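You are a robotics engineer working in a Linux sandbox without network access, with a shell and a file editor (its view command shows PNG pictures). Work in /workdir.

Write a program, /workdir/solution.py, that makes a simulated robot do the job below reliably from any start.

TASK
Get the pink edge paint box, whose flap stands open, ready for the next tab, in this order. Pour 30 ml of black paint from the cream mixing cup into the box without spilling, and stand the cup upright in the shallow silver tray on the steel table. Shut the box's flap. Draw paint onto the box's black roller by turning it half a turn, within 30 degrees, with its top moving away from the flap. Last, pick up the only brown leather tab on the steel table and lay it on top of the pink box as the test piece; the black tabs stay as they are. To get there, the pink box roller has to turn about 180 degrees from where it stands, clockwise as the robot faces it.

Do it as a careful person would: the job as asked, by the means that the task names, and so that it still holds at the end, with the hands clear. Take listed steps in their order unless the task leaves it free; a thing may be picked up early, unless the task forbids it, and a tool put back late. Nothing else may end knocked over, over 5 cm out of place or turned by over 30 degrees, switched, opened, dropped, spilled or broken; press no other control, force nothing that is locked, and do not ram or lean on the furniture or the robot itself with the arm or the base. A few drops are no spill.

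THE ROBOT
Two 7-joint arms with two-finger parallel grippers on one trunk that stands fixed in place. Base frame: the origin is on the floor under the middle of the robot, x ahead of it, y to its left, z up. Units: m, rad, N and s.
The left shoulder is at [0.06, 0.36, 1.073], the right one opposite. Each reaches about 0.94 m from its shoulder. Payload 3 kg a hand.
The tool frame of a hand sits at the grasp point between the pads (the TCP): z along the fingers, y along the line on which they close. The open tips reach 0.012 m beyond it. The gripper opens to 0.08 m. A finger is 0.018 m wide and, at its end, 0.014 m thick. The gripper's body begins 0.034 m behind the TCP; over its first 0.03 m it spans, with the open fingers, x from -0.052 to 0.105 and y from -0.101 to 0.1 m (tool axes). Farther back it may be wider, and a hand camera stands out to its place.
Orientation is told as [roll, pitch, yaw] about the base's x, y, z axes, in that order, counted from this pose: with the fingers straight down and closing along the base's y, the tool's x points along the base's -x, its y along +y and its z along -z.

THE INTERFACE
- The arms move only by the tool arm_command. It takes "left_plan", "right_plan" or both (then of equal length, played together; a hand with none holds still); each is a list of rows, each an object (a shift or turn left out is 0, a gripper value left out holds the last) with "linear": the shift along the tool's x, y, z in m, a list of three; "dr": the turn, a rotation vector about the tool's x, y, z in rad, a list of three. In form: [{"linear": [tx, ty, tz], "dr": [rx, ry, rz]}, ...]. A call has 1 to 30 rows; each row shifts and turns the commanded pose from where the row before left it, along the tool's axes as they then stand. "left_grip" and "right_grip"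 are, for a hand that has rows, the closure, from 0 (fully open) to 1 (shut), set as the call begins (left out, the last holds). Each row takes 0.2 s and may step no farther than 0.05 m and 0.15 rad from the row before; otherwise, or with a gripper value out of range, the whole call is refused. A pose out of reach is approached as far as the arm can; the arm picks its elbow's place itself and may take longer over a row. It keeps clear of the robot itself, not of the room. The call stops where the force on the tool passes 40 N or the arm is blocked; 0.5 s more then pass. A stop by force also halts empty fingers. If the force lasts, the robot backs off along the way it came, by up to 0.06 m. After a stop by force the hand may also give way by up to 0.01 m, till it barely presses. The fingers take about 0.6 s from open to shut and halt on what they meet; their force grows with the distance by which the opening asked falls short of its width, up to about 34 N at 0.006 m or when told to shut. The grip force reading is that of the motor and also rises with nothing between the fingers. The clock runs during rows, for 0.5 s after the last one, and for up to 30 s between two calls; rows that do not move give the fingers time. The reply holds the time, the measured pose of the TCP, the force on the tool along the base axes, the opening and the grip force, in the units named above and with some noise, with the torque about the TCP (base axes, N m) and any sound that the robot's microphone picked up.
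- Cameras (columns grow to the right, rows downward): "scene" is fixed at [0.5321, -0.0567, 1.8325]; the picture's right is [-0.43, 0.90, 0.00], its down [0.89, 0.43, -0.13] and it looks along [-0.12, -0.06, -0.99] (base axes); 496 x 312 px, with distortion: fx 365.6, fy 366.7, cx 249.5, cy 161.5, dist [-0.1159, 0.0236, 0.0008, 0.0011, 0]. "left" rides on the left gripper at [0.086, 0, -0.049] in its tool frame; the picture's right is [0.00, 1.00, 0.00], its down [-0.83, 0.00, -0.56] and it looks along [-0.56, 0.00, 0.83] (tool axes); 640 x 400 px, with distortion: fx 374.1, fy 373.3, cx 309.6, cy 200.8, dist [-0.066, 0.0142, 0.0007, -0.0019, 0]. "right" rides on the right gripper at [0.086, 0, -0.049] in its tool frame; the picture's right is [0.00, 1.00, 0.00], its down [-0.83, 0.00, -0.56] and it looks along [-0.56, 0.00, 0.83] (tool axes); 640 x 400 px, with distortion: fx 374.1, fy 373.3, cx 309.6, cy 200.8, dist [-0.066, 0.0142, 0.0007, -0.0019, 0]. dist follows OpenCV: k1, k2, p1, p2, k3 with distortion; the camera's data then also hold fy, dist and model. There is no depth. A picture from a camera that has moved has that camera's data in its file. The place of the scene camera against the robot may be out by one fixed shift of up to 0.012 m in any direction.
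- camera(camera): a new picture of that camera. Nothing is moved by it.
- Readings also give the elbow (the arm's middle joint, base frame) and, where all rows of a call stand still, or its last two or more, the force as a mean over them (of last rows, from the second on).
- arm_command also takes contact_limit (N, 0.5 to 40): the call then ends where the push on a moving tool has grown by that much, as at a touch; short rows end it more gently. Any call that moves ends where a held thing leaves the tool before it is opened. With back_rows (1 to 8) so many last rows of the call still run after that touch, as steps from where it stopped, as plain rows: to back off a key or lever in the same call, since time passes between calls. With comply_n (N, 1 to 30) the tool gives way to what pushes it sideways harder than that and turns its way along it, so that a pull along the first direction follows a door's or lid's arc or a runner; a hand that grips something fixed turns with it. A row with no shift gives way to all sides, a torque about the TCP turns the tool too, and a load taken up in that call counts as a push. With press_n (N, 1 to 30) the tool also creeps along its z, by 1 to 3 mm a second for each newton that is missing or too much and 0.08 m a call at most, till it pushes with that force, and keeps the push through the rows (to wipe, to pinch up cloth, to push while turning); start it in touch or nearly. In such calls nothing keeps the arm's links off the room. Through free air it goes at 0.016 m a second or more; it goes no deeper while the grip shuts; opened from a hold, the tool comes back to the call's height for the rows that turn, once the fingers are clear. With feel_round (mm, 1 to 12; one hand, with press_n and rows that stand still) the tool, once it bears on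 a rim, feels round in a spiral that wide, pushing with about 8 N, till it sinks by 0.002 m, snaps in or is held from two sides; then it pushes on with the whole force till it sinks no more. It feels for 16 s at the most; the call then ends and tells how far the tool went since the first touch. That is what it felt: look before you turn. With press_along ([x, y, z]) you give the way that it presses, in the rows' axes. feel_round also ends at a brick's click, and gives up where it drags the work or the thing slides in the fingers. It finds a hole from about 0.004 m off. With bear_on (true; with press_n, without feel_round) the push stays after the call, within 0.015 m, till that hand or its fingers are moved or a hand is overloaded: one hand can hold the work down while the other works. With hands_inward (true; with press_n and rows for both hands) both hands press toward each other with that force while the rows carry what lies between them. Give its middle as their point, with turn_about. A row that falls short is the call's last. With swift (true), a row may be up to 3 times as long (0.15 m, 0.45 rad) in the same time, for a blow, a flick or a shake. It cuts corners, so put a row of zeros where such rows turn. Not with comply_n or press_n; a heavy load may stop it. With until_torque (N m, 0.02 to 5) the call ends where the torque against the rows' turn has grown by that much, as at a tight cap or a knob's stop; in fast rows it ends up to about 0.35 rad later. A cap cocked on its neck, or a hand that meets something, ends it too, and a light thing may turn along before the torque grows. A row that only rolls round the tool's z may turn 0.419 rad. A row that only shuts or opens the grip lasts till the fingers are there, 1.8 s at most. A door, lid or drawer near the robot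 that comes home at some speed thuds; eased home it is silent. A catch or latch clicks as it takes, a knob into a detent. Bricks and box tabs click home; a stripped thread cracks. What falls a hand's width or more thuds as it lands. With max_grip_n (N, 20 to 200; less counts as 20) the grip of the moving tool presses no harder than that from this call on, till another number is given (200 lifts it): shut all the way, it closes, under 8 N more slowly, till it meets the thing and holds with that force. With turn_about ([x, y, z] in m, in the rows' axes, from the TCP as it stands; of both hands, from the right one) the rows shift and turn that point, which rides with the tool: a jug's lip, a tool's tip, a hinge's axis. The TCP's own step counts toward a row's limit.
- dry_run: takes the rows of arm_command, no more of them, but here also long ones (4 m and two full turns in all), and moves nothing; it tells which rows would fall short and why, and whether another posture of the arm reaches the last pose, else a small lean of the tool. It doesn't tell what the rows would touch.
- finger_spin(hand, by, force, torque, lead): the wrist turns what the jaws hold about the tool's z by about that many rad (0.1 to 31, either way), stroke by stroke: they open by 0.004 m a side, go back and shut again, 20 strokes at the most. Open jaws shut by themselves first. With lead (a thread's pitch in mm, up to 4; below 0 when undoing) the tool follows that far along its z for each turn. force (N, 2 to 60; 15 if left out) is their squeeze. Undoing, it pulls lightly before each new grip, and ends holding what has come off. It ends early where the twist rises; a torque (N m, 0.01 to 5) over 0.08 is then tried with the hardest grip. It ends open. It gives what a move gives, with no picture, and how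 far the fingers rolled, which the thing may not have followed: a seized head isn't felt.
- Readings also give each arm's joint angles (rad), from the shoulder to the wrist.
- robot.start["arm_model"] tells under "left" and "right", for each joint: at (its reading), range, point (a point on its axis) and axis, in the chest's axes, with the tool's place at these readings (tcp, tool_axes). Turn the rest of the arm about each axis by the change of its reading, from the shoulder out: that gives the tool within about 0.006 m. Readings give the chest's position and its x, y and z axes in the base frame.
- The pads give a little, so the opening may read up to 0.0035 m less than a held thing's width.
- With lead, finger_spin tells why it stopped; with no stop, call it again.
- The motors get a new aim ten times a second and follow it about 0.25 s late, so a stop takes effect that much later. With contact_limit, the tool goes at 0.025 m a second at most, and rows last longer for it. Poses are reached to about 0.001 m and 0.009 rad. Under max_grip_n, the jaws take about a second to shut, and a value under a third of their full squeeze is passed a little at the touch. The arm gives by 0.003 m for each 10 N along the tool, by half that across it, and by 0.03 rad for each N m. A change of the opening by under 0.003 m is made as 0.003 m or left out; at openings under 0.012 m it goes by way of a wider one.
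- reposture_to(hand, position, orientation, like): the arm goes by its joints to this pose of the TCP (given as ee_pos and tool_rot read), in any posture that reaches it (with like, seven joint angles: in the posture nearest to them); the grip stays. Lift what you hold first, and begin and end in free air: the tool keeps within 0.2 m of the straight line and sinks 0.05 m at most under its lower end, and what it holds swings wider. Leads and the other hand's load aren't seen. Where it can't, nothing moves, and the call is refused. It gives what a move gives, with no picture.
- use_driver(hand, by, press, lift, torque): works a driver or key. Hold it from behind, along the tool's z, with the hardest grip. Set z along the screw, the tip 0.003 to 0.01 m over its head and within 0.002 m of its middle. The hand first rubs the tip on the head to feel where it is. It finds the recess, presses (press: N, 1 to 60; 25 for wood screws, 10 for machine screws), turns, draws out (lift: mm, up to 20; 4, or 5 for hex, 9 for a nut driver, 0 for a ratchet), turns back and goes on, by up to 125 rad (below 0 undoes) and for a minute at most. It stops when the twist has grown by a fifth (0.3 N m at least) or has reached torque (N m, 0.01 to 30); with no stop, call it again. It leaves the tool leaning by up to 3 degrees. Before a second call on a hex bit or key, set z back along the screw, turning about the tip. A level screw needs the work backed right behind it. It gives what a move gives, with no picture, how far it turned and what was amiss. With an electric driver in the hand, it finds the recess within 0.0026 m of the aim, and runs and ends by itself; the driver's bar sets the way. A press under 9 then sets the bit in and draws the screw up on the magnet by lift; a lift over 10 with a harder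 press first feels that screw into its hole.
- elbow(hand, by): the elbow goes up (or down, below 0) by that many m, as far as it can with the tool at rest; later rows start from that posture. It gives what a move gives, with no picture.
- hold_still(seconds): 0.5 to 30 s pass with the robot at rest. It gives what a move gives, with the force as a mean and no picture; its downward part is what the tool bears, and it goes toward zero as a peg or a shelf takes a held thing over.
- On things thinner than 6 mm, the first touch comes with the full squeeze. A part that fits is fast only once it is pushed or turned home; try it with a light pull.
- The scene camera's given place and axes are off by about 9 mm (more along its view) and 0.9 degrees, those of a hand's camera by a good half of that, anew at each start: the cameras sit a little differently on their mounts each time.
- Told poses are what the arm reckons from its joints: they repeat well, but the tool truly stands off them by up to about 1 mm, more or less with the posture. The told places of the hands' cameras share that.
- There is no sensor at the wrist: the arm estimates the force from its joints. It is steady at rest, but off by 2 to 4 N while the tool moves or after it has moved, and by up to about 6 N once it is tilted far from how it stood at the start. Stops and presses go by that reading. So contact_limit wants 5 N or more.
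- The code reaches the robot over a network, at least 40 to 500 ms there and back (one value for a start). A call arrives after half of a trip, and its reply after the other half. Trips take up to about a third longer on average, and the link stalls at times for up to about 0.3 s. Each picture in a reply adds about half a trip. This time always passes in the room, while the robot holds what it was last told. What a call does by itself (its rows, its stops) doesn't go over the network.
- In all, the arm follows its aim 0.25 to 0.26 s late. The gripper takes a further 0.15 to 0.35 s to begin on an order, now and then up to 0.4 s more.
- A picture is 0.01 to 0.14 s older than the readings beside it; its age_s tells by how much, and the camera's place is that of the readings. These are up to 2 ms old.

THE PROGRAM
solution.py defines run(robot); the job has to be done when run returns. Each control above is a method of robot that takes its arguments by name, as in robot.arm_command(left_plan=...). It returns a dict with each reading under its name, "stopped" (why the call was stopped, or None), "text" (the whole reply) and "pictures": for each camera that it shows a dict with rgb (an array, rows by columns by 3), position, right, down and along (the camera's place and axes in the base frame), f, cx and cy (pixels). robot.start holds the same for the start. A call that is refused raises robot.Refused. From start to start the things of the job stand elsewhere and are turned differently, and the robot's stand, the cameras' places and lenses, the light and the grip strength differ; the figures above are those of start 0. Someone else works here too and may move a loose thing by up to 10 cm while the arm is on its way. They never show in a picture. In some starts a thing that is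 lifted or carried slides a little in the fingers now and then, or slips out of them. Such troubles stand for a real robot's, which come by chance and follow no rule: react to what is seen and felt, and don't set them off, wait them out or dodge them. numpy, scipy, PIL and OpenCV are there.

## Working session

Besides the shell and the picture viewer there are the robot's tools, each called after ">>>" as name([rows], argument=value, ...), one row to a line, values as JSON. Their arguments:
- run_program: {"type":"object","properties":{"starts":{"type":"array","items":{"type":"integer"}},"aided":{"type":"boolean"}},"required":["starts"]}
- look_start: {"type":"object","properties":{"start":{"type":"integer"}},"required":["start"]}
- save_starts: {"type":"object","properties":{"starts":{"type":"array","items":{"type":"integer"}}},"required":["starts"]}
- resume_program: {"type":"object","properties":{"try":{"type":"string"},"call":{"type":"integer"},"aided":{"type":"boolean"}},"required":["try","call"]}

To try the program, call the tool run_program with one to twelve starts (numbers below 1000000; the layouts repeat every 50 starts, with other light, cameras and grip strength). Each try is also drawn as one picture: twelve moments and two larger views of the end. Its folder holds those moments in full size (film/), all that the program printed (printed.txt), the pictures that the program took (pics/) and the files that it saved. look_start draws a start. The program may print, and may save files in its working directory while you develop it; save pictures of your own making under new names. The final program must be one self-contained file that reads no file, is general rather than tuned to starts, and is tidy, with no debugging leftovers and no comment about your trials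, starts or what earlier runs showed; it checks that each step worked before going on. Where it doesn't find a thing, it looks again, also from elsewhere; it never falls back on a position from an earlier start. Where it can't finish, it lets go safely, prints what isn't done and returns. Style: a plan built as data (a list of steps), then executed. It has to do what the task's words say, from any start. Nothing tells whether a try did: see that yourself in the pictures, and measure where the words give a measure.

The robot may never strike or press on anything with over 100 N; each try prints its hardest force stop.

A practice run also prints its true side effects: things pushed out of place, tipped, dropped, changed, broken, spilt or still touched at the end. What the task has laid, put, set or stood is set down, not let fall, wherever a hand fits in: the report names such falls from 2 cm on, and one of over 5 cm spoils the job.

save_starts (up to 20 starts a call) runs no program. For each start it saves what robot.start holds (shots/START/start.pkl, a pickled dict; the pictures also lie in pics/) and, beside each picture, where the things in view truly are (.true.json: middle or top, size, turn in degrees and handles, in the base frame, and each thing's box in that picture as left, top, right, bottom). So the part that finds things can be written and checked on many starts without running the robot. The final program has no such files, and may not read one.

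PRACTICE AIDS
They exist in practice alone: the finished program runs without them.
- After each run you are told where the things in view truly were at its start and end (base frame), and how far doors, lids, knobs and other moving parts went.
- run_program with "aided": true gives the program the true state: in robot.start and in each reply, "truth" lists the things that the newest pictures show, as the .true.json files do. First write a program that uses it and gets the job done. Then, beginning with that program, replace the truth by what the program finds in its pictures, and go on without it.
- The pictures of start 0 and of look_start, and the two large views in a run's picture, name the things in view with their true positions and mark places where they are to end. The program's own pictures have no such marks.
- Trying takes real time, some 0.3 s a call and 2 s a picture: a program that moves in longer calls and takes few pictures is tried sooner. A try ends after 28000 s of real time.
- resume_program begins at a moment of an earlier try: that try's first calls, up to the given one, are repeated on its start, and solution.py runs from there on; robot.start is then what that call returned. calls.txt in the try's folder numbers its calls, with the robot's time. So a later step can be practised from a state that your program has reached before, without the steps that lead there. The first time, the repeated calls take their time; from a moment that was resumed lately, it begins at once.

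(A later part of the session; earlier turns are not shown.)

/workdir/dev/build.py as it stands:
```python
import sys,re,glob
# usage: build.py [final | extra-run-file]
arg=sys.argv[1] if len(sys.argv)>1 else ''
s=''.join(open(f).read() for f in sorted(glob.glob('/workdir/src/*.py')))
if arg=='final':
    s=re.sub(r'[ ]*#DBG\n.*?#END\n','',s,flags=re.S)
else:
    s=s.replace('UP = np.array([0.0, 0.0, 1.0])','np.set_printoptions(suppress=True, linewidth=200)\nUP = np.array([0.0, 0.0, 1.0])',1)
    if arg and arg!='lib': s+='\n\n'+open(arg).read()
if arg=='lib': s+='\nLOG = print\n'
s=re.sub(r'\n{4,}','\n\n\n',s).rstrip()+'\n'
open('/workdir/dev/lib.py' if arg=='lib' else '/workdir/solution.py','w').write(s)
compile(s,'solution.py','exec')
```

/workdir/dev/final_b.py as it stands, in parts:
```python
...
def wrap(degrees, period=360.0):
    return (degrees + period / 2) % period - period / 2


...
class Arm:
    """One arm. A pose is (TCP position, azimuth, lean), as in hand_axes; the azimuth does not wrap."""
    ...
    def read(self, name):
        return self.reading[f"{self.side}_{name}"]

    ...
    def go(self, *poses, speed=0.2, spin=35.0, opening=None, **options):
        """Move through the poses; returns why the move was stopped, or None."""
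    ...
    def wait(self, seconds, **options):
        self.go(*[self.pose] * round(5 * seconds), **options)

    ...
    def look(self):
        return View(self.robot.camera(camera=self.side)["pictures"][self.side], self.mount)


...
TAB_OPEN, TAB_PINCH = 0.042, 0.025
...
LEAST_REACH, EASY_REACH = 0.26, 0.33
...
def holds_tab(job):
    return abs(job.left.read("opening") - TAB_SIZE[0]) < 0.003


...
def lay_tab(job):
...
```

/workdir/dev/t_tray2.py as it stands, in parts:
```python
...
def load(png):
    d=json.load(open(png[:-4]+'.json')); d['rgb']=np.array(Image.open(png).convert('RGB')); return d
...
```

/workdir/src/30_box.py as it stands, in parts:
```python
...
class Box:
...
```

>>> run_program(starts=[604,607,610,613,614,616,618,622,624,625,626,629])

```text
start 604: the program ran to its end; ended at 230 s after 127 calls; force stops 0; side effects: none; picture: runs/068_start604/film.png
truly, at the start (base frame, m): mixing cup middle [0.547, -0.162, 0.795], turned 126.0 degrees; edge paint box middle [0.36, -0.094, 0.788], turned -95.0 degrees; drying tray middle [0.7, -0.145, 0.758], turned 0.0 degrees; pink paint box flap middle [0.36, -0.095, 0.838], turned to 115.0 degrees (shut 0.0, open 115.0); pink box roller middle [0.358, -0.124, 0.794], turned to 0.0 degrees (shut 0.0, open 360.0); leather tab middle [0.47, 0.41, 0.751], turned 143.0 degrees; leather tab middle [0.519, 0.142, 0.758], turned 1.0 degrees; leather tab middle [0.499, 0.176, 0.751], turned -45.0 degrees; leather tab middle [0.516, 0.132, 0.756], turned -33.0 degrees; wiping rag middle [0.436, 0.243, 0.76], its own corners [[0.357, 0.287, 0.759], [0.362, 0.191, 0.762], [0.51, 0.17, 0.757], [0.502, 0.263, 0.76]], 39% lying open; leather tab middle [0.509, 0.123, 0.757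], turned 5.0 degrees; leather tab middle [0.545, 0.13, 0.758], turned -39.0 degrees; leather tab middle [0.526, 0.147, 0.753], turned 3.0 degrees; leather tab middle [0.482, 0.13, 0.754], turned 33.0 degrees; leather tab middle [0.508, 0.129, 0.752], turned 15.0 degrees; leather tab middle [0.561, 0.14, 0.756], turned 33.0 degrees
truly, at the end (base frame, m): mixing cup middle [0.679, -0.16, 0.797], turned 132.0 degrees; edge paint box middle [0.36, -0.094, 0.788], turned -94.0 degrees; drying tray middle [0.7, -0.145, 0.758], turned 0.0 degrees; pink paint box flap middle [0.363, -0.052, 0.807], turned to -0.0 degrees (shut 0.0, open 115.0); pink box roller middle [0.358, -0.124, 0.794], turned to 182.1 degrees (shut 0.0, open 360.0); leather tab middle [0.363, -0.068, 0.809], turned 176.0 degrees; wiping rag middle [0.436, 0.243, 0.76], its own corners [[0.357, 0.287, 0.759], [0.362, 0.191, 0.762], [0.51, 0.17, 0.757], [0.502, 0.263, 0.76]], 39% lying open; leather tab middle [0.499, 0.176, 0.751], turned -45.0 degrees; leather tab middle [0.519, 0.142, 0.758], turned 1.0 degrees; leather tab middle [0.482, 0.13, 0.754], turned 33.0 degrees; leather tab middle [0.516, 0.132, 0.756], turned -33.0 degrees; leather tab middle [0.439, 0.128, 0.751], turned -40.0 degrees; leather tab middle [0.47, 0.125, 0.752], turned 75.0 degrees; leather tab middle [0.509, 0.123, 0.757], turned 5.0 degrees; leather tab middle [0.545, 0.13, 0.758], turned -39.0 degrees; leather tab middle [0.447, 0.114, 0.753], turned -79.0 degrees
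truly, parts that move: pink paint box flap turns from 0 (shut) to 115 (open) degrees: 115 at the start, -0 to 115 on the way, -0 at the end; pink box roller turns from 0 (shut) to 360 (open) degrees: 0 at the start, -2 to 182.9 on the way, 182.1 at the end
Poured 29.1 ml.
Turned the roller by 180 degrees.
Done.

start 607: the program ran to its end; ended at 308 s after 174 calls; force stops 0; side effects: none; picture: runs/068_start607/film.png
truly, at the start (base frame, m): mixing cup middle [0.568, -0.211, 0.795], turned 61.0 degrees; edge paint box middle [0.41, -0.144, 0.788], turned -95.0 degrees; drying tray middle [0.893, -0.156, 0.758], turned -91.0 degrees; pink paint box flap middle [0.41, -0.145, 0.838], turned to 115.0 degrees (shut 0.0, open 115.0); pink box roller middle [0.408, -0.174, 0.794], turned to 0.0 degrees (shut 0.0, open 360.0); leather tab middle [0.454, 0.062, 0.751], turned 122.0 degrees; round bamboo stand middle [0.424, -0.149, 0.759], turned -90.0 degrees; leather tab middle [0.534, -0.114, 0.753], turned -30.0 degrees; leather tab middle [0.51, -0.094, 0.761], turned 11.0 degrees; leather tab middle [0.523, -0.096, 0.759], turned -12.0 degrees; leather tab middle [0.52, -0.103, 0.753], turned 18.0 degrees; leather tab middle [0.374, 0.057, 0.751], turned -88.0 degrees; leather tab middle [0.494, -0.086, 0.755], turned -35.0 degrees; leather tab middle [0.543, -0.097, 0.754], turned -25.0 degrees; leather tab middle [0.397, 0.064, 0.751], turned -66.0 degrees; leather tab middle [0.39, -0.018, 0.751], turned -58.0 degrees
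truly, at the end (base frame, m): mixing cup middle [0.877, -0.174, 0.797], turned 73.0 degrees; edge paint box middle [0.411, -0.144, 0.788], turned -95.0 degrees; drying tray middle [0.893, -0.156, 0.758], turned -91.0 degrees; pink paint box flap middle [0.414, -0.103, 0.807], turned to -0.0 degrees (shut 0.0, open 115.0); pink box roller middle [0.408, -0.174, 0.794], turned to 184.5 degrees (shut 0.0, open 360.0); leather tab middle [0.413, -0.119, 0.809], turned 176.0 degrees; wiping rag middle [0.486, 0.193, 0.76], its own corners [[0.407, 0.237, 0.759], [0.412, 0.141, 0.762], [0.56, 0.12, 0.757], [0.552, 0.213, 0.76]], 39% lying open; leather tab middle [0.549, 0.126, 0.751], turned -45.0 degrees; leather tab middle [0.489, 0.077, 0.751], turned -40.0 degrees; leather tab middle [0.569, 0.092, 0.758], turned 1.0 degrees
truly, parts that move: pink paint box flap turns from 0 (shut) to 115 (open) degrees: 115 at the start, -0 to 115 on the way, -0 at the end; pink box roller turns from 0 (shut) to 360 (open) degrees: 0 at the start, 0 to 185.2 on the way, 184.5 at the end
Poured 30.1 ml.
Turned the roller by 176 degrees.
Done.

start 610: the program ran to its end; ended at 199 s after 118 calls; force stops 0; side effects: none; picture: runs/068_start610/film.png
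truly, at the start (base frame, m): mixing cup middle [0.58, -0.162, 0.795], turned -126.0 degrees; edge paint box middle [0.41, -0.094, 0.788], turned -95.0 degrees; drying tray middle [0.75, -0.145, 0.758], turned 0.0 degrees; pink paint box flap middle [0.41, -0.095, 0.838], turned to 115.0 degrees (shut 0.0, open 115.0); pink box roller middle [0.408, -0.124, 0.794], turned to 0.0 degrees (shut 0.0, open 360.0); leather tab middle [0.402, 0.38, 0.751], turned 20.0 degrees; wiping rag middle [0.486, 0.243, 0.76], its own corners [[0.407, 0.287, 0.759], [0.412, 0.191, 0.762], [0.56, 0.17, 0.757], [0.552, 0.263, 0.76]], 39% lying open; leather tab middle [0.641, -0.057, 0.764], turned 36.0 degrees; leather tab middle [0.642, -0.063, 0.76], turned 22.0 degrees; leather tab middle [0.534, -0.064, 0.753], turned -30.0 degrees; leather tab middle [0.665, -0.065, 0.761], turned -21.0 degrees; leather tab middle [0.61, -0.057, 0.754], turned 63.0 degrees; leather tab middle [0.643, -0.058, 0.759], turned -10.0 degrees; leather tab middle [0.532, 0.13, 0.754], turned 33.0 degrees; leather tab middle [0.569, 0.142, 0.758], turned 1.0 degrees; leather tab middle [0.649, -0.061, 0.756], turned 21.0 degrees
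truly, at the end (base frame, m): mixing cup middle [0.725, -0.16, 0.797], turned -117.0 degrees; edge paint box middle [0.411, -0.094, 0.788], turned -95.0 degrees; drying tray middle [0.75, -0.145, 0.758], turned 0.0 degrees; pink paint box flap middle [0.414, -0.053, 0.807], turned to -0.0 degrees (shut 0.0, open 115.0); pink box roller middle [0.408, -0.124, 0.794], turned to 181.8 degrees (shut 0.0, open 360.0); leather tab middle [0.414, -0.069, 0.809], turned -3.0 degrees; wiping rag middle [0.486, 0.243, 0.76], its own corners [[0.407, 0.287, 0.759], [0.412, 0.191, 0.762], [0.56, 0.17, 0.757], [0.552, 0.263, 0.76]], 39% lying open; leather tab middle [0.549, 0.176, 0.751], turned -45.0 degrees; leather tab middle [0.489, 0.127, 0.751], turned -40.0 degrees; leather tab middle [0.569, 0.142, 0.758], turned 1.0 degrees; leather tab middle [0.532, 0.13, 0.754], turned 33.0 degrees; leather tab middle [0.52, 0.125, 0.752], turned 75.0 degrees; leather tab middle [0.497, 0.114, 0.753], turned -79.0 degrees; leather tab middle [0.566, 0.132, 0.756], turned -33.0 degrees; leather tab middle [0.397, 0.114, 0.751], turned -66.0 degrees; leather tab middle [0.559, 0.123, 0.757], turned 5.0 degrees
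truly, parts that move: pink paint box flap turns from 0 (shut) to 115 (open) degrees: 115 at the start, -0 to 115 on the way, -0 at the end; pink box roller turns from 0 (shut) to 360 (open) degrees: 0 at the start, 0 to 182.6 on the way, 181.8 at the end
Poured 29.0 ml.
Turned the roller by 175 degrees.
Done.

start 613: the program ran to its end; ended at 426 s after 239 calls; force stops 1, the hardest at 40 N; side effects: brown tab is still touched; picture: runs/068_start613/film.png
truly, at the start (base frame, m): mixing cup middle [0.593, -0.247, 0.795], turned -131.0 degrees; edge paint box middle [0.41, -0.194, 0.788], turned -95.0 degrees; drying tray middle [0.75, -0.245, 0.758], turned 0.0 degrees; pink paint box flap middle [0.41, -0.195, 0.838], turned to 115.0 degrees (shut 0.0, open 115.0); pink box roller middle [0.408, -0.224, 0.794], turned to 0.0 degrees (shut 0.0, open 360.0); leather tab middle [0.517, 0.247, 0.751], turned -105.0 degrees; leather tab middle [0.692, 0.051, 0.759], turned 30.0 degrees; leather tab middle [0.689, 0.019, 0.759], turned -7.0 degrees; leather tab middle [0.689, 0.077, 0.758], turned -51.0 degrees; leather tab middle [0.672, 0.063, 0.756], turned -4.0 degrees; leather tab middle [0.648, 0.026, 0.756], turned 18.0 degrees; leather tab middle [0.677, -0.015, 0.762], turned 18.0 degrees; leather tab middle [0.695, 0.033, 0.757], turned -15.0 degrees; leather tab middle [0.622, 0.04, 0.758], turned -68.0 degrees; leather tab middle [0.689, -0.011, 0.761], turned 20.0 degrees; leather tab middle [0.644, 0.048, 0.754], turned 14.0 degrees
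truly, at the end (base frame, m): mixing cup middle [0.729, -0.257, 0.797], turned -125.0 degrees; edge paint box middle [0.411, -0.194, 0.788], turned -95.0 degrees; drying tray middle [0.75, -0.245, 0.758], turned 0.0 degrees; pink paint box flap middle [0.414, -0.153, 0.807], turned to -0.0 degrees (shut 0.0, open 115.0); pink box roller middle [0.408, -0.224, 0.794], turned to 184.2 degrees (shut 0.0, open 360.0); leather tab middle [0.444, 0.323, 1.115], turned -81.0 degrees; wiping rag middle [0.489, 0.15, 0.76], its own corners [[0.412, 0.196, 0.759], [0.415, 0.099, 0.761], [0.563, 0.077, 0.757], [0.557, 0.168, 0.76]], 40% lying open; round bamboo stand middle [0.424, -0.199, 0.759], turned -90.0 degrees
truly, parts that move: pink paint box flap turns from 0 (shut) to 115 (open) degrees: 115 at the start, -0 to 115 on the way, -0 at the end; pink box roller turns from 0 (shut) to 360 (open) degrees: 0 at the start, 0 to 184.9 on the way, 184.2 at the end
Poured 29.9 ml.
Turned the roller by 175 degrees.
Trying to lay the brown tab on the box: the left hand did not get there (stopped in row 5 (left hand): the held thing left the tool; the commanded pose is now the measured one).
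Trying to lay the brown tab on the box: the brown tab is not to be seen.
Trying to lay the brown tab on the box: the brown tab is not to be seen.
Trying to lay the brown tab on the box: the brown tab is not to be seen.
Trying to lay the brown tab on the box: the brown tab is not to be seen.
Not done: lay the brown tab on the box.

start 614: the program ran to its end; ended at 546 s after 316 calls; force stops 1, the hardest at 40 N; side effects: none; picture: runs/068_start614/film.png
truly, at the start (base frame, m): mixing cup middle [0.59, -0.18, 0.795], turned -90.0 degrees; edge paint box middle [0.41, -0.144, 0.788], turned -95.0 degrees; drying tray middle [0.75, -0.195, 0.758], turned 0.0 degrees; pink paint box flap middle [0.41, -0.145, 0.838], turned to 115.0 degrees (shut 0.0, open 115.0); pink box roller middle [0.408, -0.174, 0.794], turned to 0.0 degrees (shut 0.0, open 360.0); leather tab middle [0.375, 0.105, 0.751], turned 131.0 degrees; leather tab middle [0.42, 0.053, 0.751], turned -68.0 degrees; leather tab middle [0.397, 0.064, 0.751], turned -66.0 degrees; leather tab middle [0.374, 0.057, 0.751], turned -88.0 degrees; leather tab middle [0.471, -0.025, 0.76], turned -30.0 degrees; leather tab middle [0.491, 0.005, 0.758], turned 54.0 degrees; leather tab middle [0.39, -0.018, 0.751], turned -58.0 degrees; leather tab middle [0.476, -0.002, 0.754], turned 37.0 degrees; leather tab middle [0.482, -0.026, 0.758], turned 3.0 degrees; leather tab middle [0.512, 0.008, 0.761], turned -64.0 degrees; leather tab middle [0.477, -0.008, 0.751], turned 51.0 degrees
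truly, at the end (base frame, m): mixing cup middle [0.726, -0.21, 0.797], turned -79.0 degrees; edge paint box middle [0.411, -0.144, 0.788], turned -95.0 degrees; drying tray middle [0.75, -0.195, 0.758], turned 0.0 degrees; pink paint box flap middle [0.415, -0.103, 0.807], turned to -0.0 degrees (shut 0.0, open 115.0); pink box roller middle [0.409, -0.174, 0.794], turned to 186.9 degrees (shut 0.0, open 360.0); leather tab middle [0.413, -0.117, 0.809], turned 175.0 degrees; wiping rag middle [0.486, 0.193, 0.76], its own corners [[0.407, 0.237, 0.759], [0.412, 0.141, 0.762], [0.56, 0.12, 0.757], [0.552, 0.213, 0.76]], 39% lying open; leather tab middle [0.549, 0.126, 0.751], turned -45.0 degrees; leather tab middle [0.489, 0.077, 0.751], turned -40.0 degrees; leather tab middle [0.569, 0.092, 0.758], turned 1.0 degrees
truly, parts that move: pink paint box flap turns from 0 (shut) to 115 (open) degrees: 115 at the start, -0 to 115 on the way, -0 at the end; pink box roller turns from 0 (shut) to 360 (open) degrees: 0 at the start, 0 to 186.9 on the way, 186.9 at the end
Poured 31.2 ml.
Turned the roller by 176 degrees.
Done.

start 616: the program ran to its end; ended at 277 s after 155 calls; force stops 0; side effects: none; picture: runs/068_start616/film.png
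truly, at the start (base frame, m): mixing cup middle [0.606, -0.215, 0.795], turned 45.0 degrees; edge paint box middle [0.41, -0.144, 0.788], turned -95.0 degrees; drying tray middle [0.92, -0.16, 0.758], turned 123.0 degrees; pink paint box flap middle [0.41, -0.145, 0.838], turned to 115.0 degrees (shut 0.0, open 115.0); pink box roller middle [0.408, -0.174, 0.794], turned to 0.0 degrees (shut 0.0, open 360.0); leather tab middle [0.596, 0.24, 0.751], turned 160.0 degrees; round bamboo stand middle [0.424, -0.148, 0.759], turned -90.0 degrees; leather tab middle [0.534, -0.114, 0.753], turned -30.0 degrees; leather tab middle [0.51, -0.094, 0.761], turned 11.0 degrees; leather tab middle [0.523, -0.096, 0.759], turned -12.0 degrees; leather tab middle [0.52, -0.103, 0.753], turned 18.0 degrees; leather tab middle [0.622, 0.09, 0.758], turned -68.0 degrees; leather tab middle [0.569, 0.092, 0.758], turned 1.0 degrees; leather tab middle [0.543, -0.097, 0.754], turned -25.0 degrees; leather tab middle [0.595, 0.08, 0.758], turned -39.0 degrees; leather tab middle [0.611, 0.09, 0.756], turned 33.0 degrees
truly, at the end (base frame, m): mixing cup middle [0.897, -0.148, 0.797], turned 54.0 degrees; edge paint box middle [0.411, -0.144, 0.788], turned -95.0 degrees; drying tray middle [0.92, -0.16, 0.758], turned 123.0 degrees; pink paint box flap middle [0.414, -0.102, 0.807], turned to -0.0 degrees (shut 0.0, open 115.0); pink box roller middle [0.408, -0.174, 0.794], turned to 190.7 degrees (shut 0.0, open 360.0); leather tab middle [0.413, -0.119, 0.809], turned -5.0 degrees; wiping rag middle [0.486, 0.193, 0.76], its own corners [[0.407, 0.237, 0.759], [0.412, 0.141, 0.762], [0.56, 0.12, 0.757], [0.553, 0.213, 0.76]], 40% lying open; leather tab middle [0.549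, 0.125, 0.751], turned -45.0 degrees; leather tab middle [0.489, 0.078, 0.751], turned -40.0 degrees
truly, parts that move: pink paint box flap turns from 0 (shut) to 115 (open) degrees: 115 at the start, -0 to 115 on the way, -0 at the end; pink box roller turns from 0 (shut) to 360 (open) degrees: 0 at the start, 0 to 191.1 on the way, 190.7 at the end
Poured 29.0 ml.
Turned the roller by 178 degrees.
Done.

start 618: the program ran to its end; ended at 223 s after 131 calls; force stops 0; side effects: none; picture: runs/068_start618/film.png
truly, at the start (base frame, m): mixing cup middle [0.552, -0.252, 0.795], turned 5.0 degrees; edge paint box middle [0.26, -0.194, 0.788], turned -95.0 degrees; drying tray middle [0.835, -0.236, 0.758], turned 163.0 degrees; pink paint box flap middle [0.26, -0.195, 0.838], turned to 115.0 degrees (shut 0.0, open 115.0); pink box roller middle [0.258, -0.224, 0.794], turned to 0.0 degrees (shut 0.0, open 360.0); leather tab middle [0.279, 0.332, 0.751], turned 95.0 degrees; lid middle [0.82, -0.055, 0.893], turned 180.0 degrees; leather tab middle [0.581, -0.006, 0.761], turned -16.0 degrees; leather tab middle [0.552, -0.004, 0.76], turned -21.0 degrees; leather tab middle [0.561, -0.031, 0.762], turned -12.0 degrees; leather tab middle [0.539, -0.011, 0.761], turned 20.0 degrees; leather tab middle [0.539, 0.019, 0.759], turned -7.0 degrees; leather tab middle [0.581, 0.041, 0.757], turned -89.0 degrees; leather tab middle [0.585, 0.002, 0.757], turned -8.0 degrees; leather tab middle [0.556, 0.017, 0.757], turned -5.0 degrees; leather tab middle [0.576, -0.023, 0.759], turned -15.0 degrees
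truly, at the end (base frame, m): mixing cup middle [0.808, -0.242, 0.797], turned 17.0 degrees; edge paint box middle [0.261, -0.194, 0.788], turned -95.0 degrees; drying tray middle [0.835, -0.236, 0.758], turned 163.0 degrees; pink paint box flap middle [0.264, -0.152, 0.807], turned to -0.0 degrees (shut 0.0, open 115.0); pink box roller middle [0.258, -0.224, 0.794], turned to 176.8 degrees (shut 0.0, open 360.0); leather tab middle [0.262, -0.166, 0.809], turned -5.0 degrees; wiping rag middle [0.336, 0.143, 0.76], its own corners [[0.257, 0.187, 0.759], [0.262, 0.091, 0.762], [0.41, 0.07, 0.757], [0.402, 0.163, 0.76]], 39% lying open; leather tab middle [0.539, 0.077, 0.758], turned -51.0 degrees; leather tab middle [0.399, 0.076, 0.751], turned -45.0 degrees
truly, parts that move: pink paint box flap turns from 0 (shut) to 115 (open) degrees: 115 at the start, -0 to 115 on the way, -0 at the end; pink box roller turns from 0 (shut) to 360 (open) degrees: 0 at the start, 0 to 176.9 on the way, 176.8 at the end
Poured 29.0 ml.
Turned the roller by 173 degrees.
Done.

start 622: the program ran to its end; ended at 212 s after 132 calls; force stops 0; side effects: none; picture: runs/068_start622/film.png
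truly, at the start (base frame, m): mixing cup middle [0.581, -0.264, 0.795], turned 76.0 degrees; edge paint box middle [0.41, -0.194, 0.788], turned -95.0 degrees; drying tray middle [0.75, -0.245, 0.758], turned 0.0 degrees; pink paint box flap middle [0.41, -0.195, 0.838], turned to 115.0 degrees (shut 0.0, open 115.0); pink box roller middle [0.408, -0.224, 0.794], turned to 0.0 degrees (shut 0.0, open 360.0); leather tab middle [0.497, 0.257, 0.751], turned -75.0 degrees; leather tab middle [0.569, 0.042, 0.758], turned 1.0 degrees; leather tab middle [0.559, 0.023, 0.757], turned 5.0 degrees; leather tab middle [0.566, 0.032, 0.756], turned -33.0 degrees; leather tab middle [0.558, 0.001, 0.758], turned -36.0 degrees; leather tab middle [0.528, -0.017, 0.761], turned 74.0 degrees; leather tab middle [0.595, 0.03, 0.758], turned -39.0 degrees; leather tab middle [0.564, 0.005, 0.757], turned 11.0 degrees; leather tab middle [0.532, 0.03, 0.754], turned 33.0 degrees; leather tab middle [0.535, -0.04, 0.763], turned 6.0 degrees; leather tab middle [0.57, 0.008, 0.755], turned -1.0 degrees
truly, at the end (base frame, m): mixing cup middle [0.73, -0.256, 0.797], turned 81.0 degrees; edge paint box middle [0.411, -0.194, 0.788], turned -95.0 degrees; drying tray middle [0.75, -0.245, 0.758], turned 0.0 degrees; pink paint box flap middle [0.414, -0.152, 0.807], turned to -0.0 degrees (shut 0.0, open 115.0); pink box roller middle [0.408, -0.224, 0.794], turned to 179.1 degrees (shut 0.0, open 360.0); leather tab middle [0.414, -0.168, 0.809], turned 175.0 degrees; wiping rag middle [0.486, 0.143, 0.76], its own corners [[0.407, 0.187, 0.759], [0.412, 0.091, 0.762], [0.56, 0.07, 0.757], [0.552, 0.163, 0.76]], 39% lying open
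truly, parts that move: pink paint box flap turns from 0 (shut) to 115 (open) degrees: 115 at the start, -0 to 115 on the way, -0 at the end; pink box roller turns from 0 (shut) to 360 (open) degrees: 0 at the start, 0 to 179.7 on the way, 179.1 at the end
Poured 30.1 ml.
Turned the roller by 173 degrees.
Done.

start 624: the program ran to its end; ended at 442 s after 246 calls; force stops 0; side effects: none; picture: runs/068_start624/film.png
truly, at the start (base frame, m): mixing cup middle [0.783, -0.19, 0.795], turned -60.0 degrees; edge paint box middle [0.46, -0.144, 0.788], turned -95.0 degrees; drying tray middle [0.932, -0.143, 0.758], turned -89.0 degrees; pink paint box flap middle [0.46, -0.145, 0.838], turned to 115.0 degrees (shut 0.0, open 115.0); pink box roller middle [0.458, -0.174, 0.794], turned to 0.0 degrees (shut 0.0, open 360.0); leather tab middle [0.415, 0.129, 0.751], turned 36.0 degrees; leather tab middle [0.424, 0.057, 0.751], turned -88.0 degrees; leather tab middle [0.446, 0.064, 0.751], turned -66.0 degrees; leather tab middle [0.47, 0.053, 0.751], turned -68.0 degrees; leather tab middle [0.44, -0.018, 0.751], turned -58.0 degrees; leather tab middle [0.521, -0.025, 0.76], turned -30.0 degrees; leather tab middle [0.526, -0.002, 0.754], turned 37.0 degrees; leather tab middle [0.541, 0.006, 0.758], turned 54.0 degrees; leather tab middle [0.539, 0.078, 0.751], turned -40.0 degrees; leather tab middle [0.532, -0.026, 0.758], turned 3.0 degrees; leather tab middle [0.547, 0.064, 0.753], turned -79.0 degrees
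truly, at the end (base frame, m): mixing cup middle [0.922, -0.163, 0.797], turned -50.0 degrees; edge paint box middle [0.46, -0.144, 0.788], turned -94.0 degrees; drying tray middle [0.932, -0.143, 0.758], turned -89.0 degrees; pink paint box flap middle [0.464, -0.103, 0.807], turned to -0.0 degrees (shut 0.0, open 115.0); pink box roller middle [0.458, -0.174, 0.794], turned to 188.3 degrees (shut 0.0, open 360.0); leather tab middle [0.463, -0.119, 0.809], turned -4.0 degrees; wiping rag middle [0.536, 0.193, 0.76], its own corners [[0.457, 0.237, 0.759], [0.462, 0.141, 0.762], [0.61, 0.12, 0.757], [0.602, 0.213, 0.76]], 39% lying open; leather tab middle [0.599, 0.126, 0.751], turned -45.0 degrees
truly, parts that move: pink paint box flap turns from 0 (shut) to 115 (open) degrees: 115 at the start, -0 to 115 on the way, -0 at the end; pink box roller turns from 0 (shut) to 360 (open) degrees: 0 at the start, 0 to 188.9 on the way, 188.3 at the end
Poured 29.4 ml.
Turned the roller by 175 degrees.
Done.

start 625: the program ran to its end; ended at 240 s after 132 calls; force stops 0; side effects: none; picture: runs/068_start625/film.png
truly, at the start (base frame, m): mixing cup middle [0.646, -0.264, 0.795], turned -44.0 degrees; edge paint box middle [0.46, -0.194, 0.788], turned -95.0 degrees; drying tray middle [0.8, -0.245, 0.758], turned 0.0 degrees; pink paint box flap middle [0.46, -0.195, 0.838], turned to 115.0 degrees (shut 0.0, open 115.0); pink box roller middle [0.458, -0.224, 0.794], turned to 0.0 degrees (shut 0.0, open 360.0); leather tab middle [0.514, 0.228, 0.751], turned -20.0 degrees; leather tab middle [0.424, 0.007, 0.751], turned -88.0 degrees; leather tab middle [0.447, 0.014, 0.751], turned -66.0 degrees; leather tab middle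 [0.47, 0.003, 0.751], turned -68.0 degrees; leather tab middle [0.44, -0.068, 0.751], turned -58.0 degrees; leather tab middle [0.539, 0.027, 0.751], turned -40.0 degrees; leather tab middle [0.547, 0.014, 0.753], turned -79.0 degrees; leather tab middle [0.521, -0.075, 0.76], turned -30.0 degrees; leather tab middle [0.541, -0.045, 0.758], turned 54.0 degrees; leather tab middle [0.526, -0.052, 0.754], turned 37.0 degrees; wiping rag middle [0.536, 0.143, 0.76], its own corners [[0.457, 0.187, 0.759], [0.462, 0.091, 0.762], [0.61, 0.07, 0.757], [0.602, 0.163, 0.76]], 39% lying open
truly, at the end (base frame, m): mixing cup middle [0.778, -0.259, 0.797], turned -33.0 degrees; edge paint box middle [0.461, -0.194, 0.788], turned -95.0 degrees; drying tray middle [0.8, -0.245, 0.758], turned 0.0 degrees; pink paint box flap middle [0.464, -0.153, 0.807], turned to -0.0 degrees (shut 0.0, open 115.0); leather tab middle [0.464, -0.168, 0.809], turned -4.0 degrees; wiping rag middle [0.536, 0.143, 0.76], its own corners [[0.457, 0.187, 0.759], [0.462, 0.091, 0.762], [0.61, 0.07, 0.757], [0.602, 0.163, 0.76]], 39% lying open
truly, parts that move: pink paint box flap turns from 0 (shut) to 115 (open) degrees: 115 at the start, -0 to 115 on the way, -0 at the end; pink box roller turns from 0 (shut) to 360 (open) degrees: 0 at the start, 0 to 196 on the way, 194.1 at the end
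Poured 29.3 ml.
Turned the roller by 180 degrees.
Done.

start 626: the program ran to its end; ended at 219 s after 127 calls; force stops 0; side effects: none; picture: runs/068_start626/film.png
truly, at the start (base frame, m): mixing cup middle [0.59, -0.18, 0.795], turned -90.0 degrees; edge paint box middle [0.41, -0.144, 0.788], turned -95.0 degrees; drying tray middle [0.75, -0.195, 0.758], turned 0.0 degrees; pink paint box flap middle [0.41, -0.145, 0.838], turned to 115.0 degrees (shut 0.0, open 115.0); pink box roller middle [0.408, -0.174, 0.794], turned to 0.0 degrees (shut 0.0, open 360.0); leather tab middle [0.448, 0.297, 0.751], turned 89.0 degrees; leather tab middle [0.569, 0.092, 0.758], turned 1.0 degrees; leather tab middle [0.566, 0.082, 0.756], turned -33.0 degrees; leather tab middle [0.559, 0.073, 0.757], turned 5.0 degrees; leather tab middle [0.595, 0.08, 0.758], turned -39.0 degrees; leather tab middle [0.558, 0.051, 0.758], turned -36.0 degrees; leather tab middle [0.576, 0.097, 0.753], turned 3.0 degrees; leather tab middle [0.532, 0.08, 0.754], turned 33.0 degrees; leather tab middle [0.549, 0.126, 0.751], turned -45.0 degrees; leather tab middle [0.564, 0.055, 0.757], turned 11.0 degrees; leather tab middle [0.622, 0.09, 0.758], turned -68.0 degrees
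truly, at the end (base frame, m): mixing cup middle [0.727, -0.209, 0.797], turned -80.0 degrees; edge paint box middle [0.411, -0.144, 0.788], turned -95.0 degrees; drying tray middle [0.75, -0.195, 0.758], turned 0.0 degrees; pink paint box flap middle [0.414, -0.102, 0.807], turned to -0.0 degrees (shut 0.0, open 115.0); pink box roller middle [0.408, -0.174, 0.794], turned to 187.2 degrees (shut 0.0, open 360.0); leather tab middle [0.415, -0.118, 0.809], turned -4.0 degrees; wiping rag middle [0.486, 0.193, 0.76], its own corners [[0.407, 0.237, 0.759], [0.412, 0.141, 0.762], [0.559, 0.12, 0.757], [0.552, 0.213, 0.76]], 39% lying open; leather tab middle [0.549, 0.126, 0.751], turned -45.0 degrees; leather tab middle [0.489, 0.078, 0.751], turned -40.0 degrees; leather tab middle [0.569, 0.092, 0.758], turned 1.0 degrees
truly, parts that move: pink paint box flap turns from 0 (shut) to 115 (open) degrees: 115 at the start, -0 to 115 on the way, -0 at the end; pink box roller turns from 0 (shut) to 360 (open) degrees: 0 at the start, 0 to 187.3 on the way, 187.2 at the end
Poured 29.6 ml.
Turned the roller by 179 degrees.
Done.

start 629: the program ran to its end; ended at 277 s after 202 calls; force stops 0; side effects: none; picture: runs/068_start629/film.png
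truly, at the start (base frame, m): mixing cup middle [0.516, -0.187, 0.795], turned 107.0 degrees; edge paint box middle [0.36, -0.144, 0.788], turned -95.0 degrees; drying tray middle [0.7, -0.195, 0.758], turned 0.0 degrees; pink paint box flap middle [0.36, -0.145, 0.838], turned to 115.0 degrees (shut 0.0, open 115.0); pink box roller middle [0.358, -0.174, 0.794], turned to 0.0 degrees (shut 0.0, open 360.0); leather tab middle [0.505, 0.296, 0.751], turned 152.0 degrees; leather tab middle [0.519, 0.092, 0.758], turned 1.0 degrees; leather tab middle [0.545, 0.08, 0.758], turned -39.0 degrees; leather tab middle [0.516, 0.082, 0.756], turned -33.0 degrees; leather tab middle [0.572, 0.09, 0.758], turned -68.0 degrees; leather tab middle [0.509, 0.073, 0.757], turned 5.0 degrees; leather tab middle [0.561, 0.09, 0.756], turned 33.0 degrees; leather tab middle [0.526, 0.097, 0.753], turned 3.0 degrees; round bamboo stand middle [0.374, -0.148, 0.759], turned -90.0 degrees; leather tab middle [0.499, 0.126, 0.751], turned -45.0 degrees; leather tab middle [0.516, 0.076, 0.754], turned 3.0 degrees
truly, at the end (base frame, m): mixing cup middle [0.674, -0.21, 0.797], turned 117.0 degrees; edge paint box middle [0.361, -0.144, 0.788], turned -95.0 degrees; drying tray middle [0.7, -0.195, 0.758], turned 0.0 degrees; pink paint box flap middle [0.364, -0.103, 0.807], turned to -0.0 degrees (shut 0.0, open 115.0); pink box roller middle [0.358, -0.174, 0.794], turned to 178.7 degrees (shut 0.0, open 360.0); leather tab middle [0.365, -0.118, 0.809], turned 176.0 degrees; wiping rag middle [0.436, 0.193, 0.76], its own corners [[0.357, 0.237, 0.759], [0.362, 0.141, 0.762], [0.51, 0.12, 0.757], [0.502, 0.213, 0.76]], 39% lying open; leather tab middle [0.499, 0.126,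 0.751], turned -45.0 degrees; leather tab middle [0.519, 0.092, 0.758], turned 1.0 degrees; leather tab middle [0.482, 0.08, 0.754], turned 33.0 degrees; leather tab middle [0.516, 0.082, 0.756], turned -33.0 degrees; leather tab middle [0.439, 0.078, 0.751], turned -40.0 degrees; leather tab middle [0.47, 0.075, 0.752], turned 75.0 degrees; leather tab middle [0.509, 0.073, 0.757], turned 5.0 degrees; leather tab middle [0.545, 0.08, 0.758], turned -39.0 degrees
truly, parts that move: pink paint box flap turns from 0 (shut) to 115 (open) degrees: 115 at the start, -0 to 115 on the way, -0 at the end; pink box roller turns from 0 (shut) to 360 (open) degrees: 0 at the start, 0 to 179.8 on the way, 178.7 at the end
Poured 29.1 ml.
Turned the roller by 174 degrees.
Done.
```

```bash
cd /workdir && python -c "
from PIL import Image, ImageDraw
import glob
fs=sorted(glob.glob('runs/068_start613/pics/*_left.png'))
print(len(fs), [f[-12:-9] for f in fs])
fs=fs[-32:-23]
W=Image.new('RGB',(533*3,333*3))
for i,f in enumerate(fs):
    im=Image.open(f).resize((533,333)); ImageDraw.Draw(im).text((5,5),f[-12:-9],fill='yellow'); W.paste(im,(533*(i%3),333*(i//3)))
W.save('/tmp/m613.png')"; awk '$1>160 && $1<190' runs/068_start613/calls.txt | tr '\n' ';'
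```

```text
58 ['000', '004', '007', '009', '012', '044', '059', '088', '093', '095', '121', '123', '126', '131', '135', '139', '143', '147', '150', '155', '158', '165', '171', '174', '178', '182', '187', '189', '198', '200', '202', '209', '212', '217', '223', '226', '229', '231', '233', '235', '237', '240', '243', '245', '247', '249', '251', '254', '256', '259', '261', '263', '265', '268', '270', '272', '275', '277']
161 306.5 s arm_command;162 307.9 s arm_command;163 309.5 s arm_command;164 309.9 s camera;165 312.2 s arm_command;166 312.7 s camera;167 315.0 s arm_command;168 315.4 s camera;169 317.7 s arm_command;170 321.6 s arm_command;171 325.9 s arm_command;172 328.4 s arm_command;173 329.5 s arm_command;174 330.1 s camera;175 332.3 s arm_command;176 333.8 s arm_command;177 334.3 s camera;178 336.3 s arm_command;179 337.9 s arm_command;180 339.0 s arm_command;181 339.5 s camera;182 341.9 s arm_command;183 343.3 s arm_command;184 344.9 s arm_command;185 346.5 s arm_command;186 348.0 s arm_command;187 348.7 s camera;188 350.3 s arm_command;189 352.4 s arm_command;
```

View /tmp/m613.png

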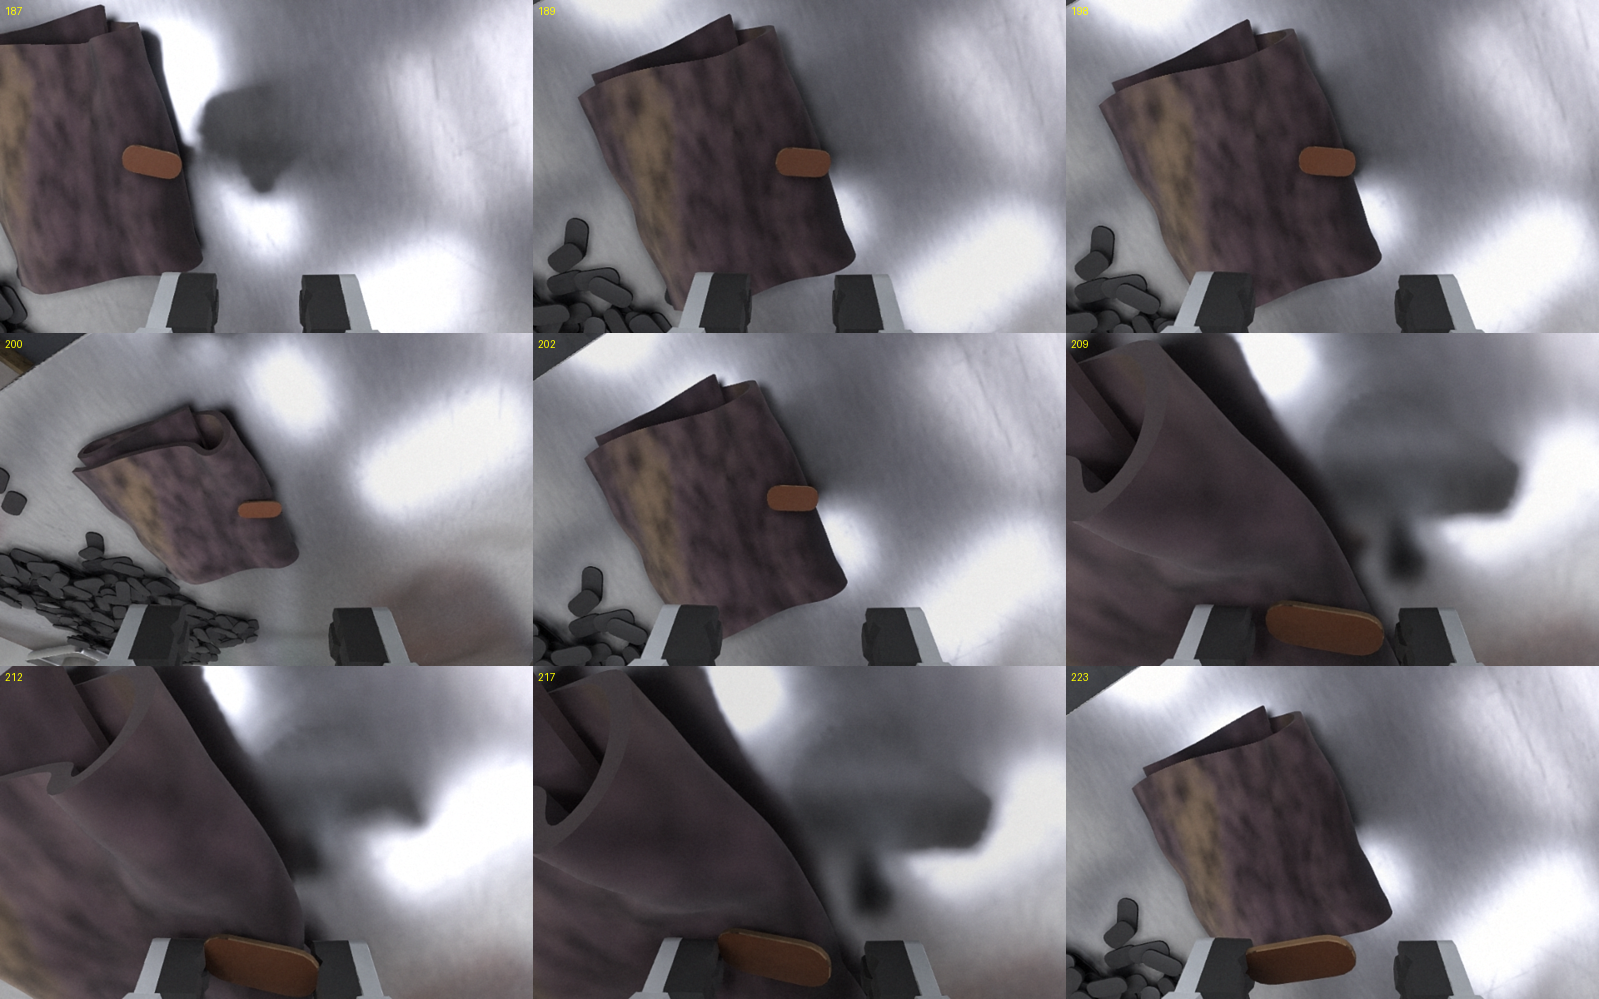

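```bash
cd /workdir && cat > dev/x_resume3.py <<'E'

def run(robot):
    class J(Job):
        def __init__(self, robot):
            self.robot = robot
            self.left, self.right = Arm(robot, "left"), Arm(robot, "right")
            self.box = self.tray = self.tab = self.cup_in_hand = self.cup_stood = self.full = None
            self.rolled = self.tab_ahead = 0.0; self.least_reach = LEAST_REACH
    job = J(robot)
    job.right.azimuth = 285 + wrap(job.right.azimuth - 285)
    job.box = Box(np.array([0.411, -0.194, 0.808]), -4.8, 0.0)
    arm = job.left
    print(arm.read("opening"), arm.pose)
    arm.look()
    arm.go((arm.aim, arm.azimuth, 0.0))
    arm.wait(1.0, opening=TAB_PINCH, max_grip_n=200)
    print(arm.read("opening"), arm.reading["stopped"])
    arm.look()
    if holds_tab(job):
        try:
            lay_tab(job)
            print("Done")
        except Trouble as t:
            print(t)
E
python dev/build.py dev/x_resume3.py; python - <<'E'
import json,glob
for n in ('209','212','217','223','226','229','231'):
    j=json.load(open(f'/workdir/runs/068_start613/pics/{n}_left.json')); print(n,j['position'])
E
```

```text
209 [0.4228, 0.2336, 0.821]
212 [0.4224, 0.2332, 0.8304]
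217 [0.423, 0.2343, 0.8208]
223 [0.4511, 0.2185, 0.9634]
226 [0.4662, 0.1998, 1.1518]
229 [0.4622, 0.1715, 1.1521]
231 [0.4617, -0.0683, 1.1509]
```

>>> resume_program(try="068_start613", call=186)

```text
start 613: the program ran to its end; ended at 372 s after 14 calls; force stops 1, the hardest at 40 N; side effects: brown tab is still touched; picture: runs/069_start613/film.png
truly, at the start (base frame, m): mixing cup middle [0.593, -0.247, 0.795], turned -131.0 degrees; edge paint box middle [0.41, -0.194, 0.788], turned -95.0 degrees; drying tray middle [0.75, -0.245, 0.758], turned 0.0 degrees; pink paint box flap middle [0.41, -0.195, 0.838], turned to 115.0 degrees (shut 0.0, open 115.0); pink box roller middle [0.408, -0.224, 0.794], turned to 0.0 degrees (shut 0.0, open 360.0); leather tab middle [0.517, 0.247, 0.751], turned -105.0 degrees; leather tab middle [0.692, 0.051, 0.759], turned 30.0 degrees; leather tab middle [0.689, 0.019, 0.759], turned -7.0 degrees; leather tab middle [0.689, 0.077, 0.758], turned -51.0 degrees; leather tab middle [0.672, 0.063, 0.756], turned -4.0 degrees; leather tab middle [0.648, 0.026, 0.756], turned 18.0 degrees; leather tab middle [0.677, -0.015, 0.762], turned 18.0 degrees; leather tab middle [0.695, 0.033, 0.757], turned -15.0 degrees; leather tab middle [0.622, 0.04, 0.758], turned -68.0 degrees; leather tab middle [0.689, -0.011, 0.761], turned 20.0 degrees; leather tab middle [0.644, 0.048, 0.754], turned 14.0 degrees
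truly, at the end (base frame, m): mixing cup middle [0.729, -0.257, 0.797], turned -125.0 degrees; edge paint box middle [0.411, -0.194, 0.788], turned -95.0 degrees; drying tray middle [0.75, -0.245, 0.758], turned 0.0 degrees; pink paint box flap middle [0.414, -0.153, 0.807], turned to -0.0 degrees (shut 0.0, open 115.0); pink box roller middle [0.408, -0.224, 0.794], turned to 184.2 degrees (shut 0.0, open 360.0); leather tab middle [0.404, -0.181, 0.894], turned -166.0 degrees; round bamboo stand middle [0.424, -0.199, 0.759], turned -90.0 degrees; leather tab middle [0.475, -0.118, 0.755], turned -63.0 degrees; leather tab middle [0.494, -0.136, 0.755], turned -35.0 degrees; leather tab middle [0.51, -0.144, 0.761], turned 11.0 degrees; leather tab middle [0.489, -0.123, 0.752], turned 10.0 degrees; leather tab middle [0.469, -0.096, 0.754], turned -45.0 degrees; leather tab middle [0.505, -0.137, 0.751], turned -1.0 degrees; leather tab middle [0.484, -0.106, 0.752], turned 20.0 degrees; leather tab middle [0.523, -0.146, 0.759], turned -12.0 degrees; leather tab middle [0.493, -0.099, 0.759], turned -43.0 degrees
truly, parts that move: pink paint box flap turns from 0 (shut) to 115 (open) degrees: 115 at the start, -0 to 115 on the way, -0 at the end; pink box roller turns from 0 (shut) to 360 (open) degrees: 0 at the start, 0 to 184.9 on the way, 184.2 at the end
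0.0418 (array([0.5073, 0.1871, 0.8878]), 151.2188695764283, 19.709784534995556)
0.0284 None
the tab is not seen on the box
```

```bash
cd /workdir && python dev/build.py final && cmp solution.py runs/068_start604/solution.py && echo same && cp solution.py dev/final_c.py
```

```text
same
```

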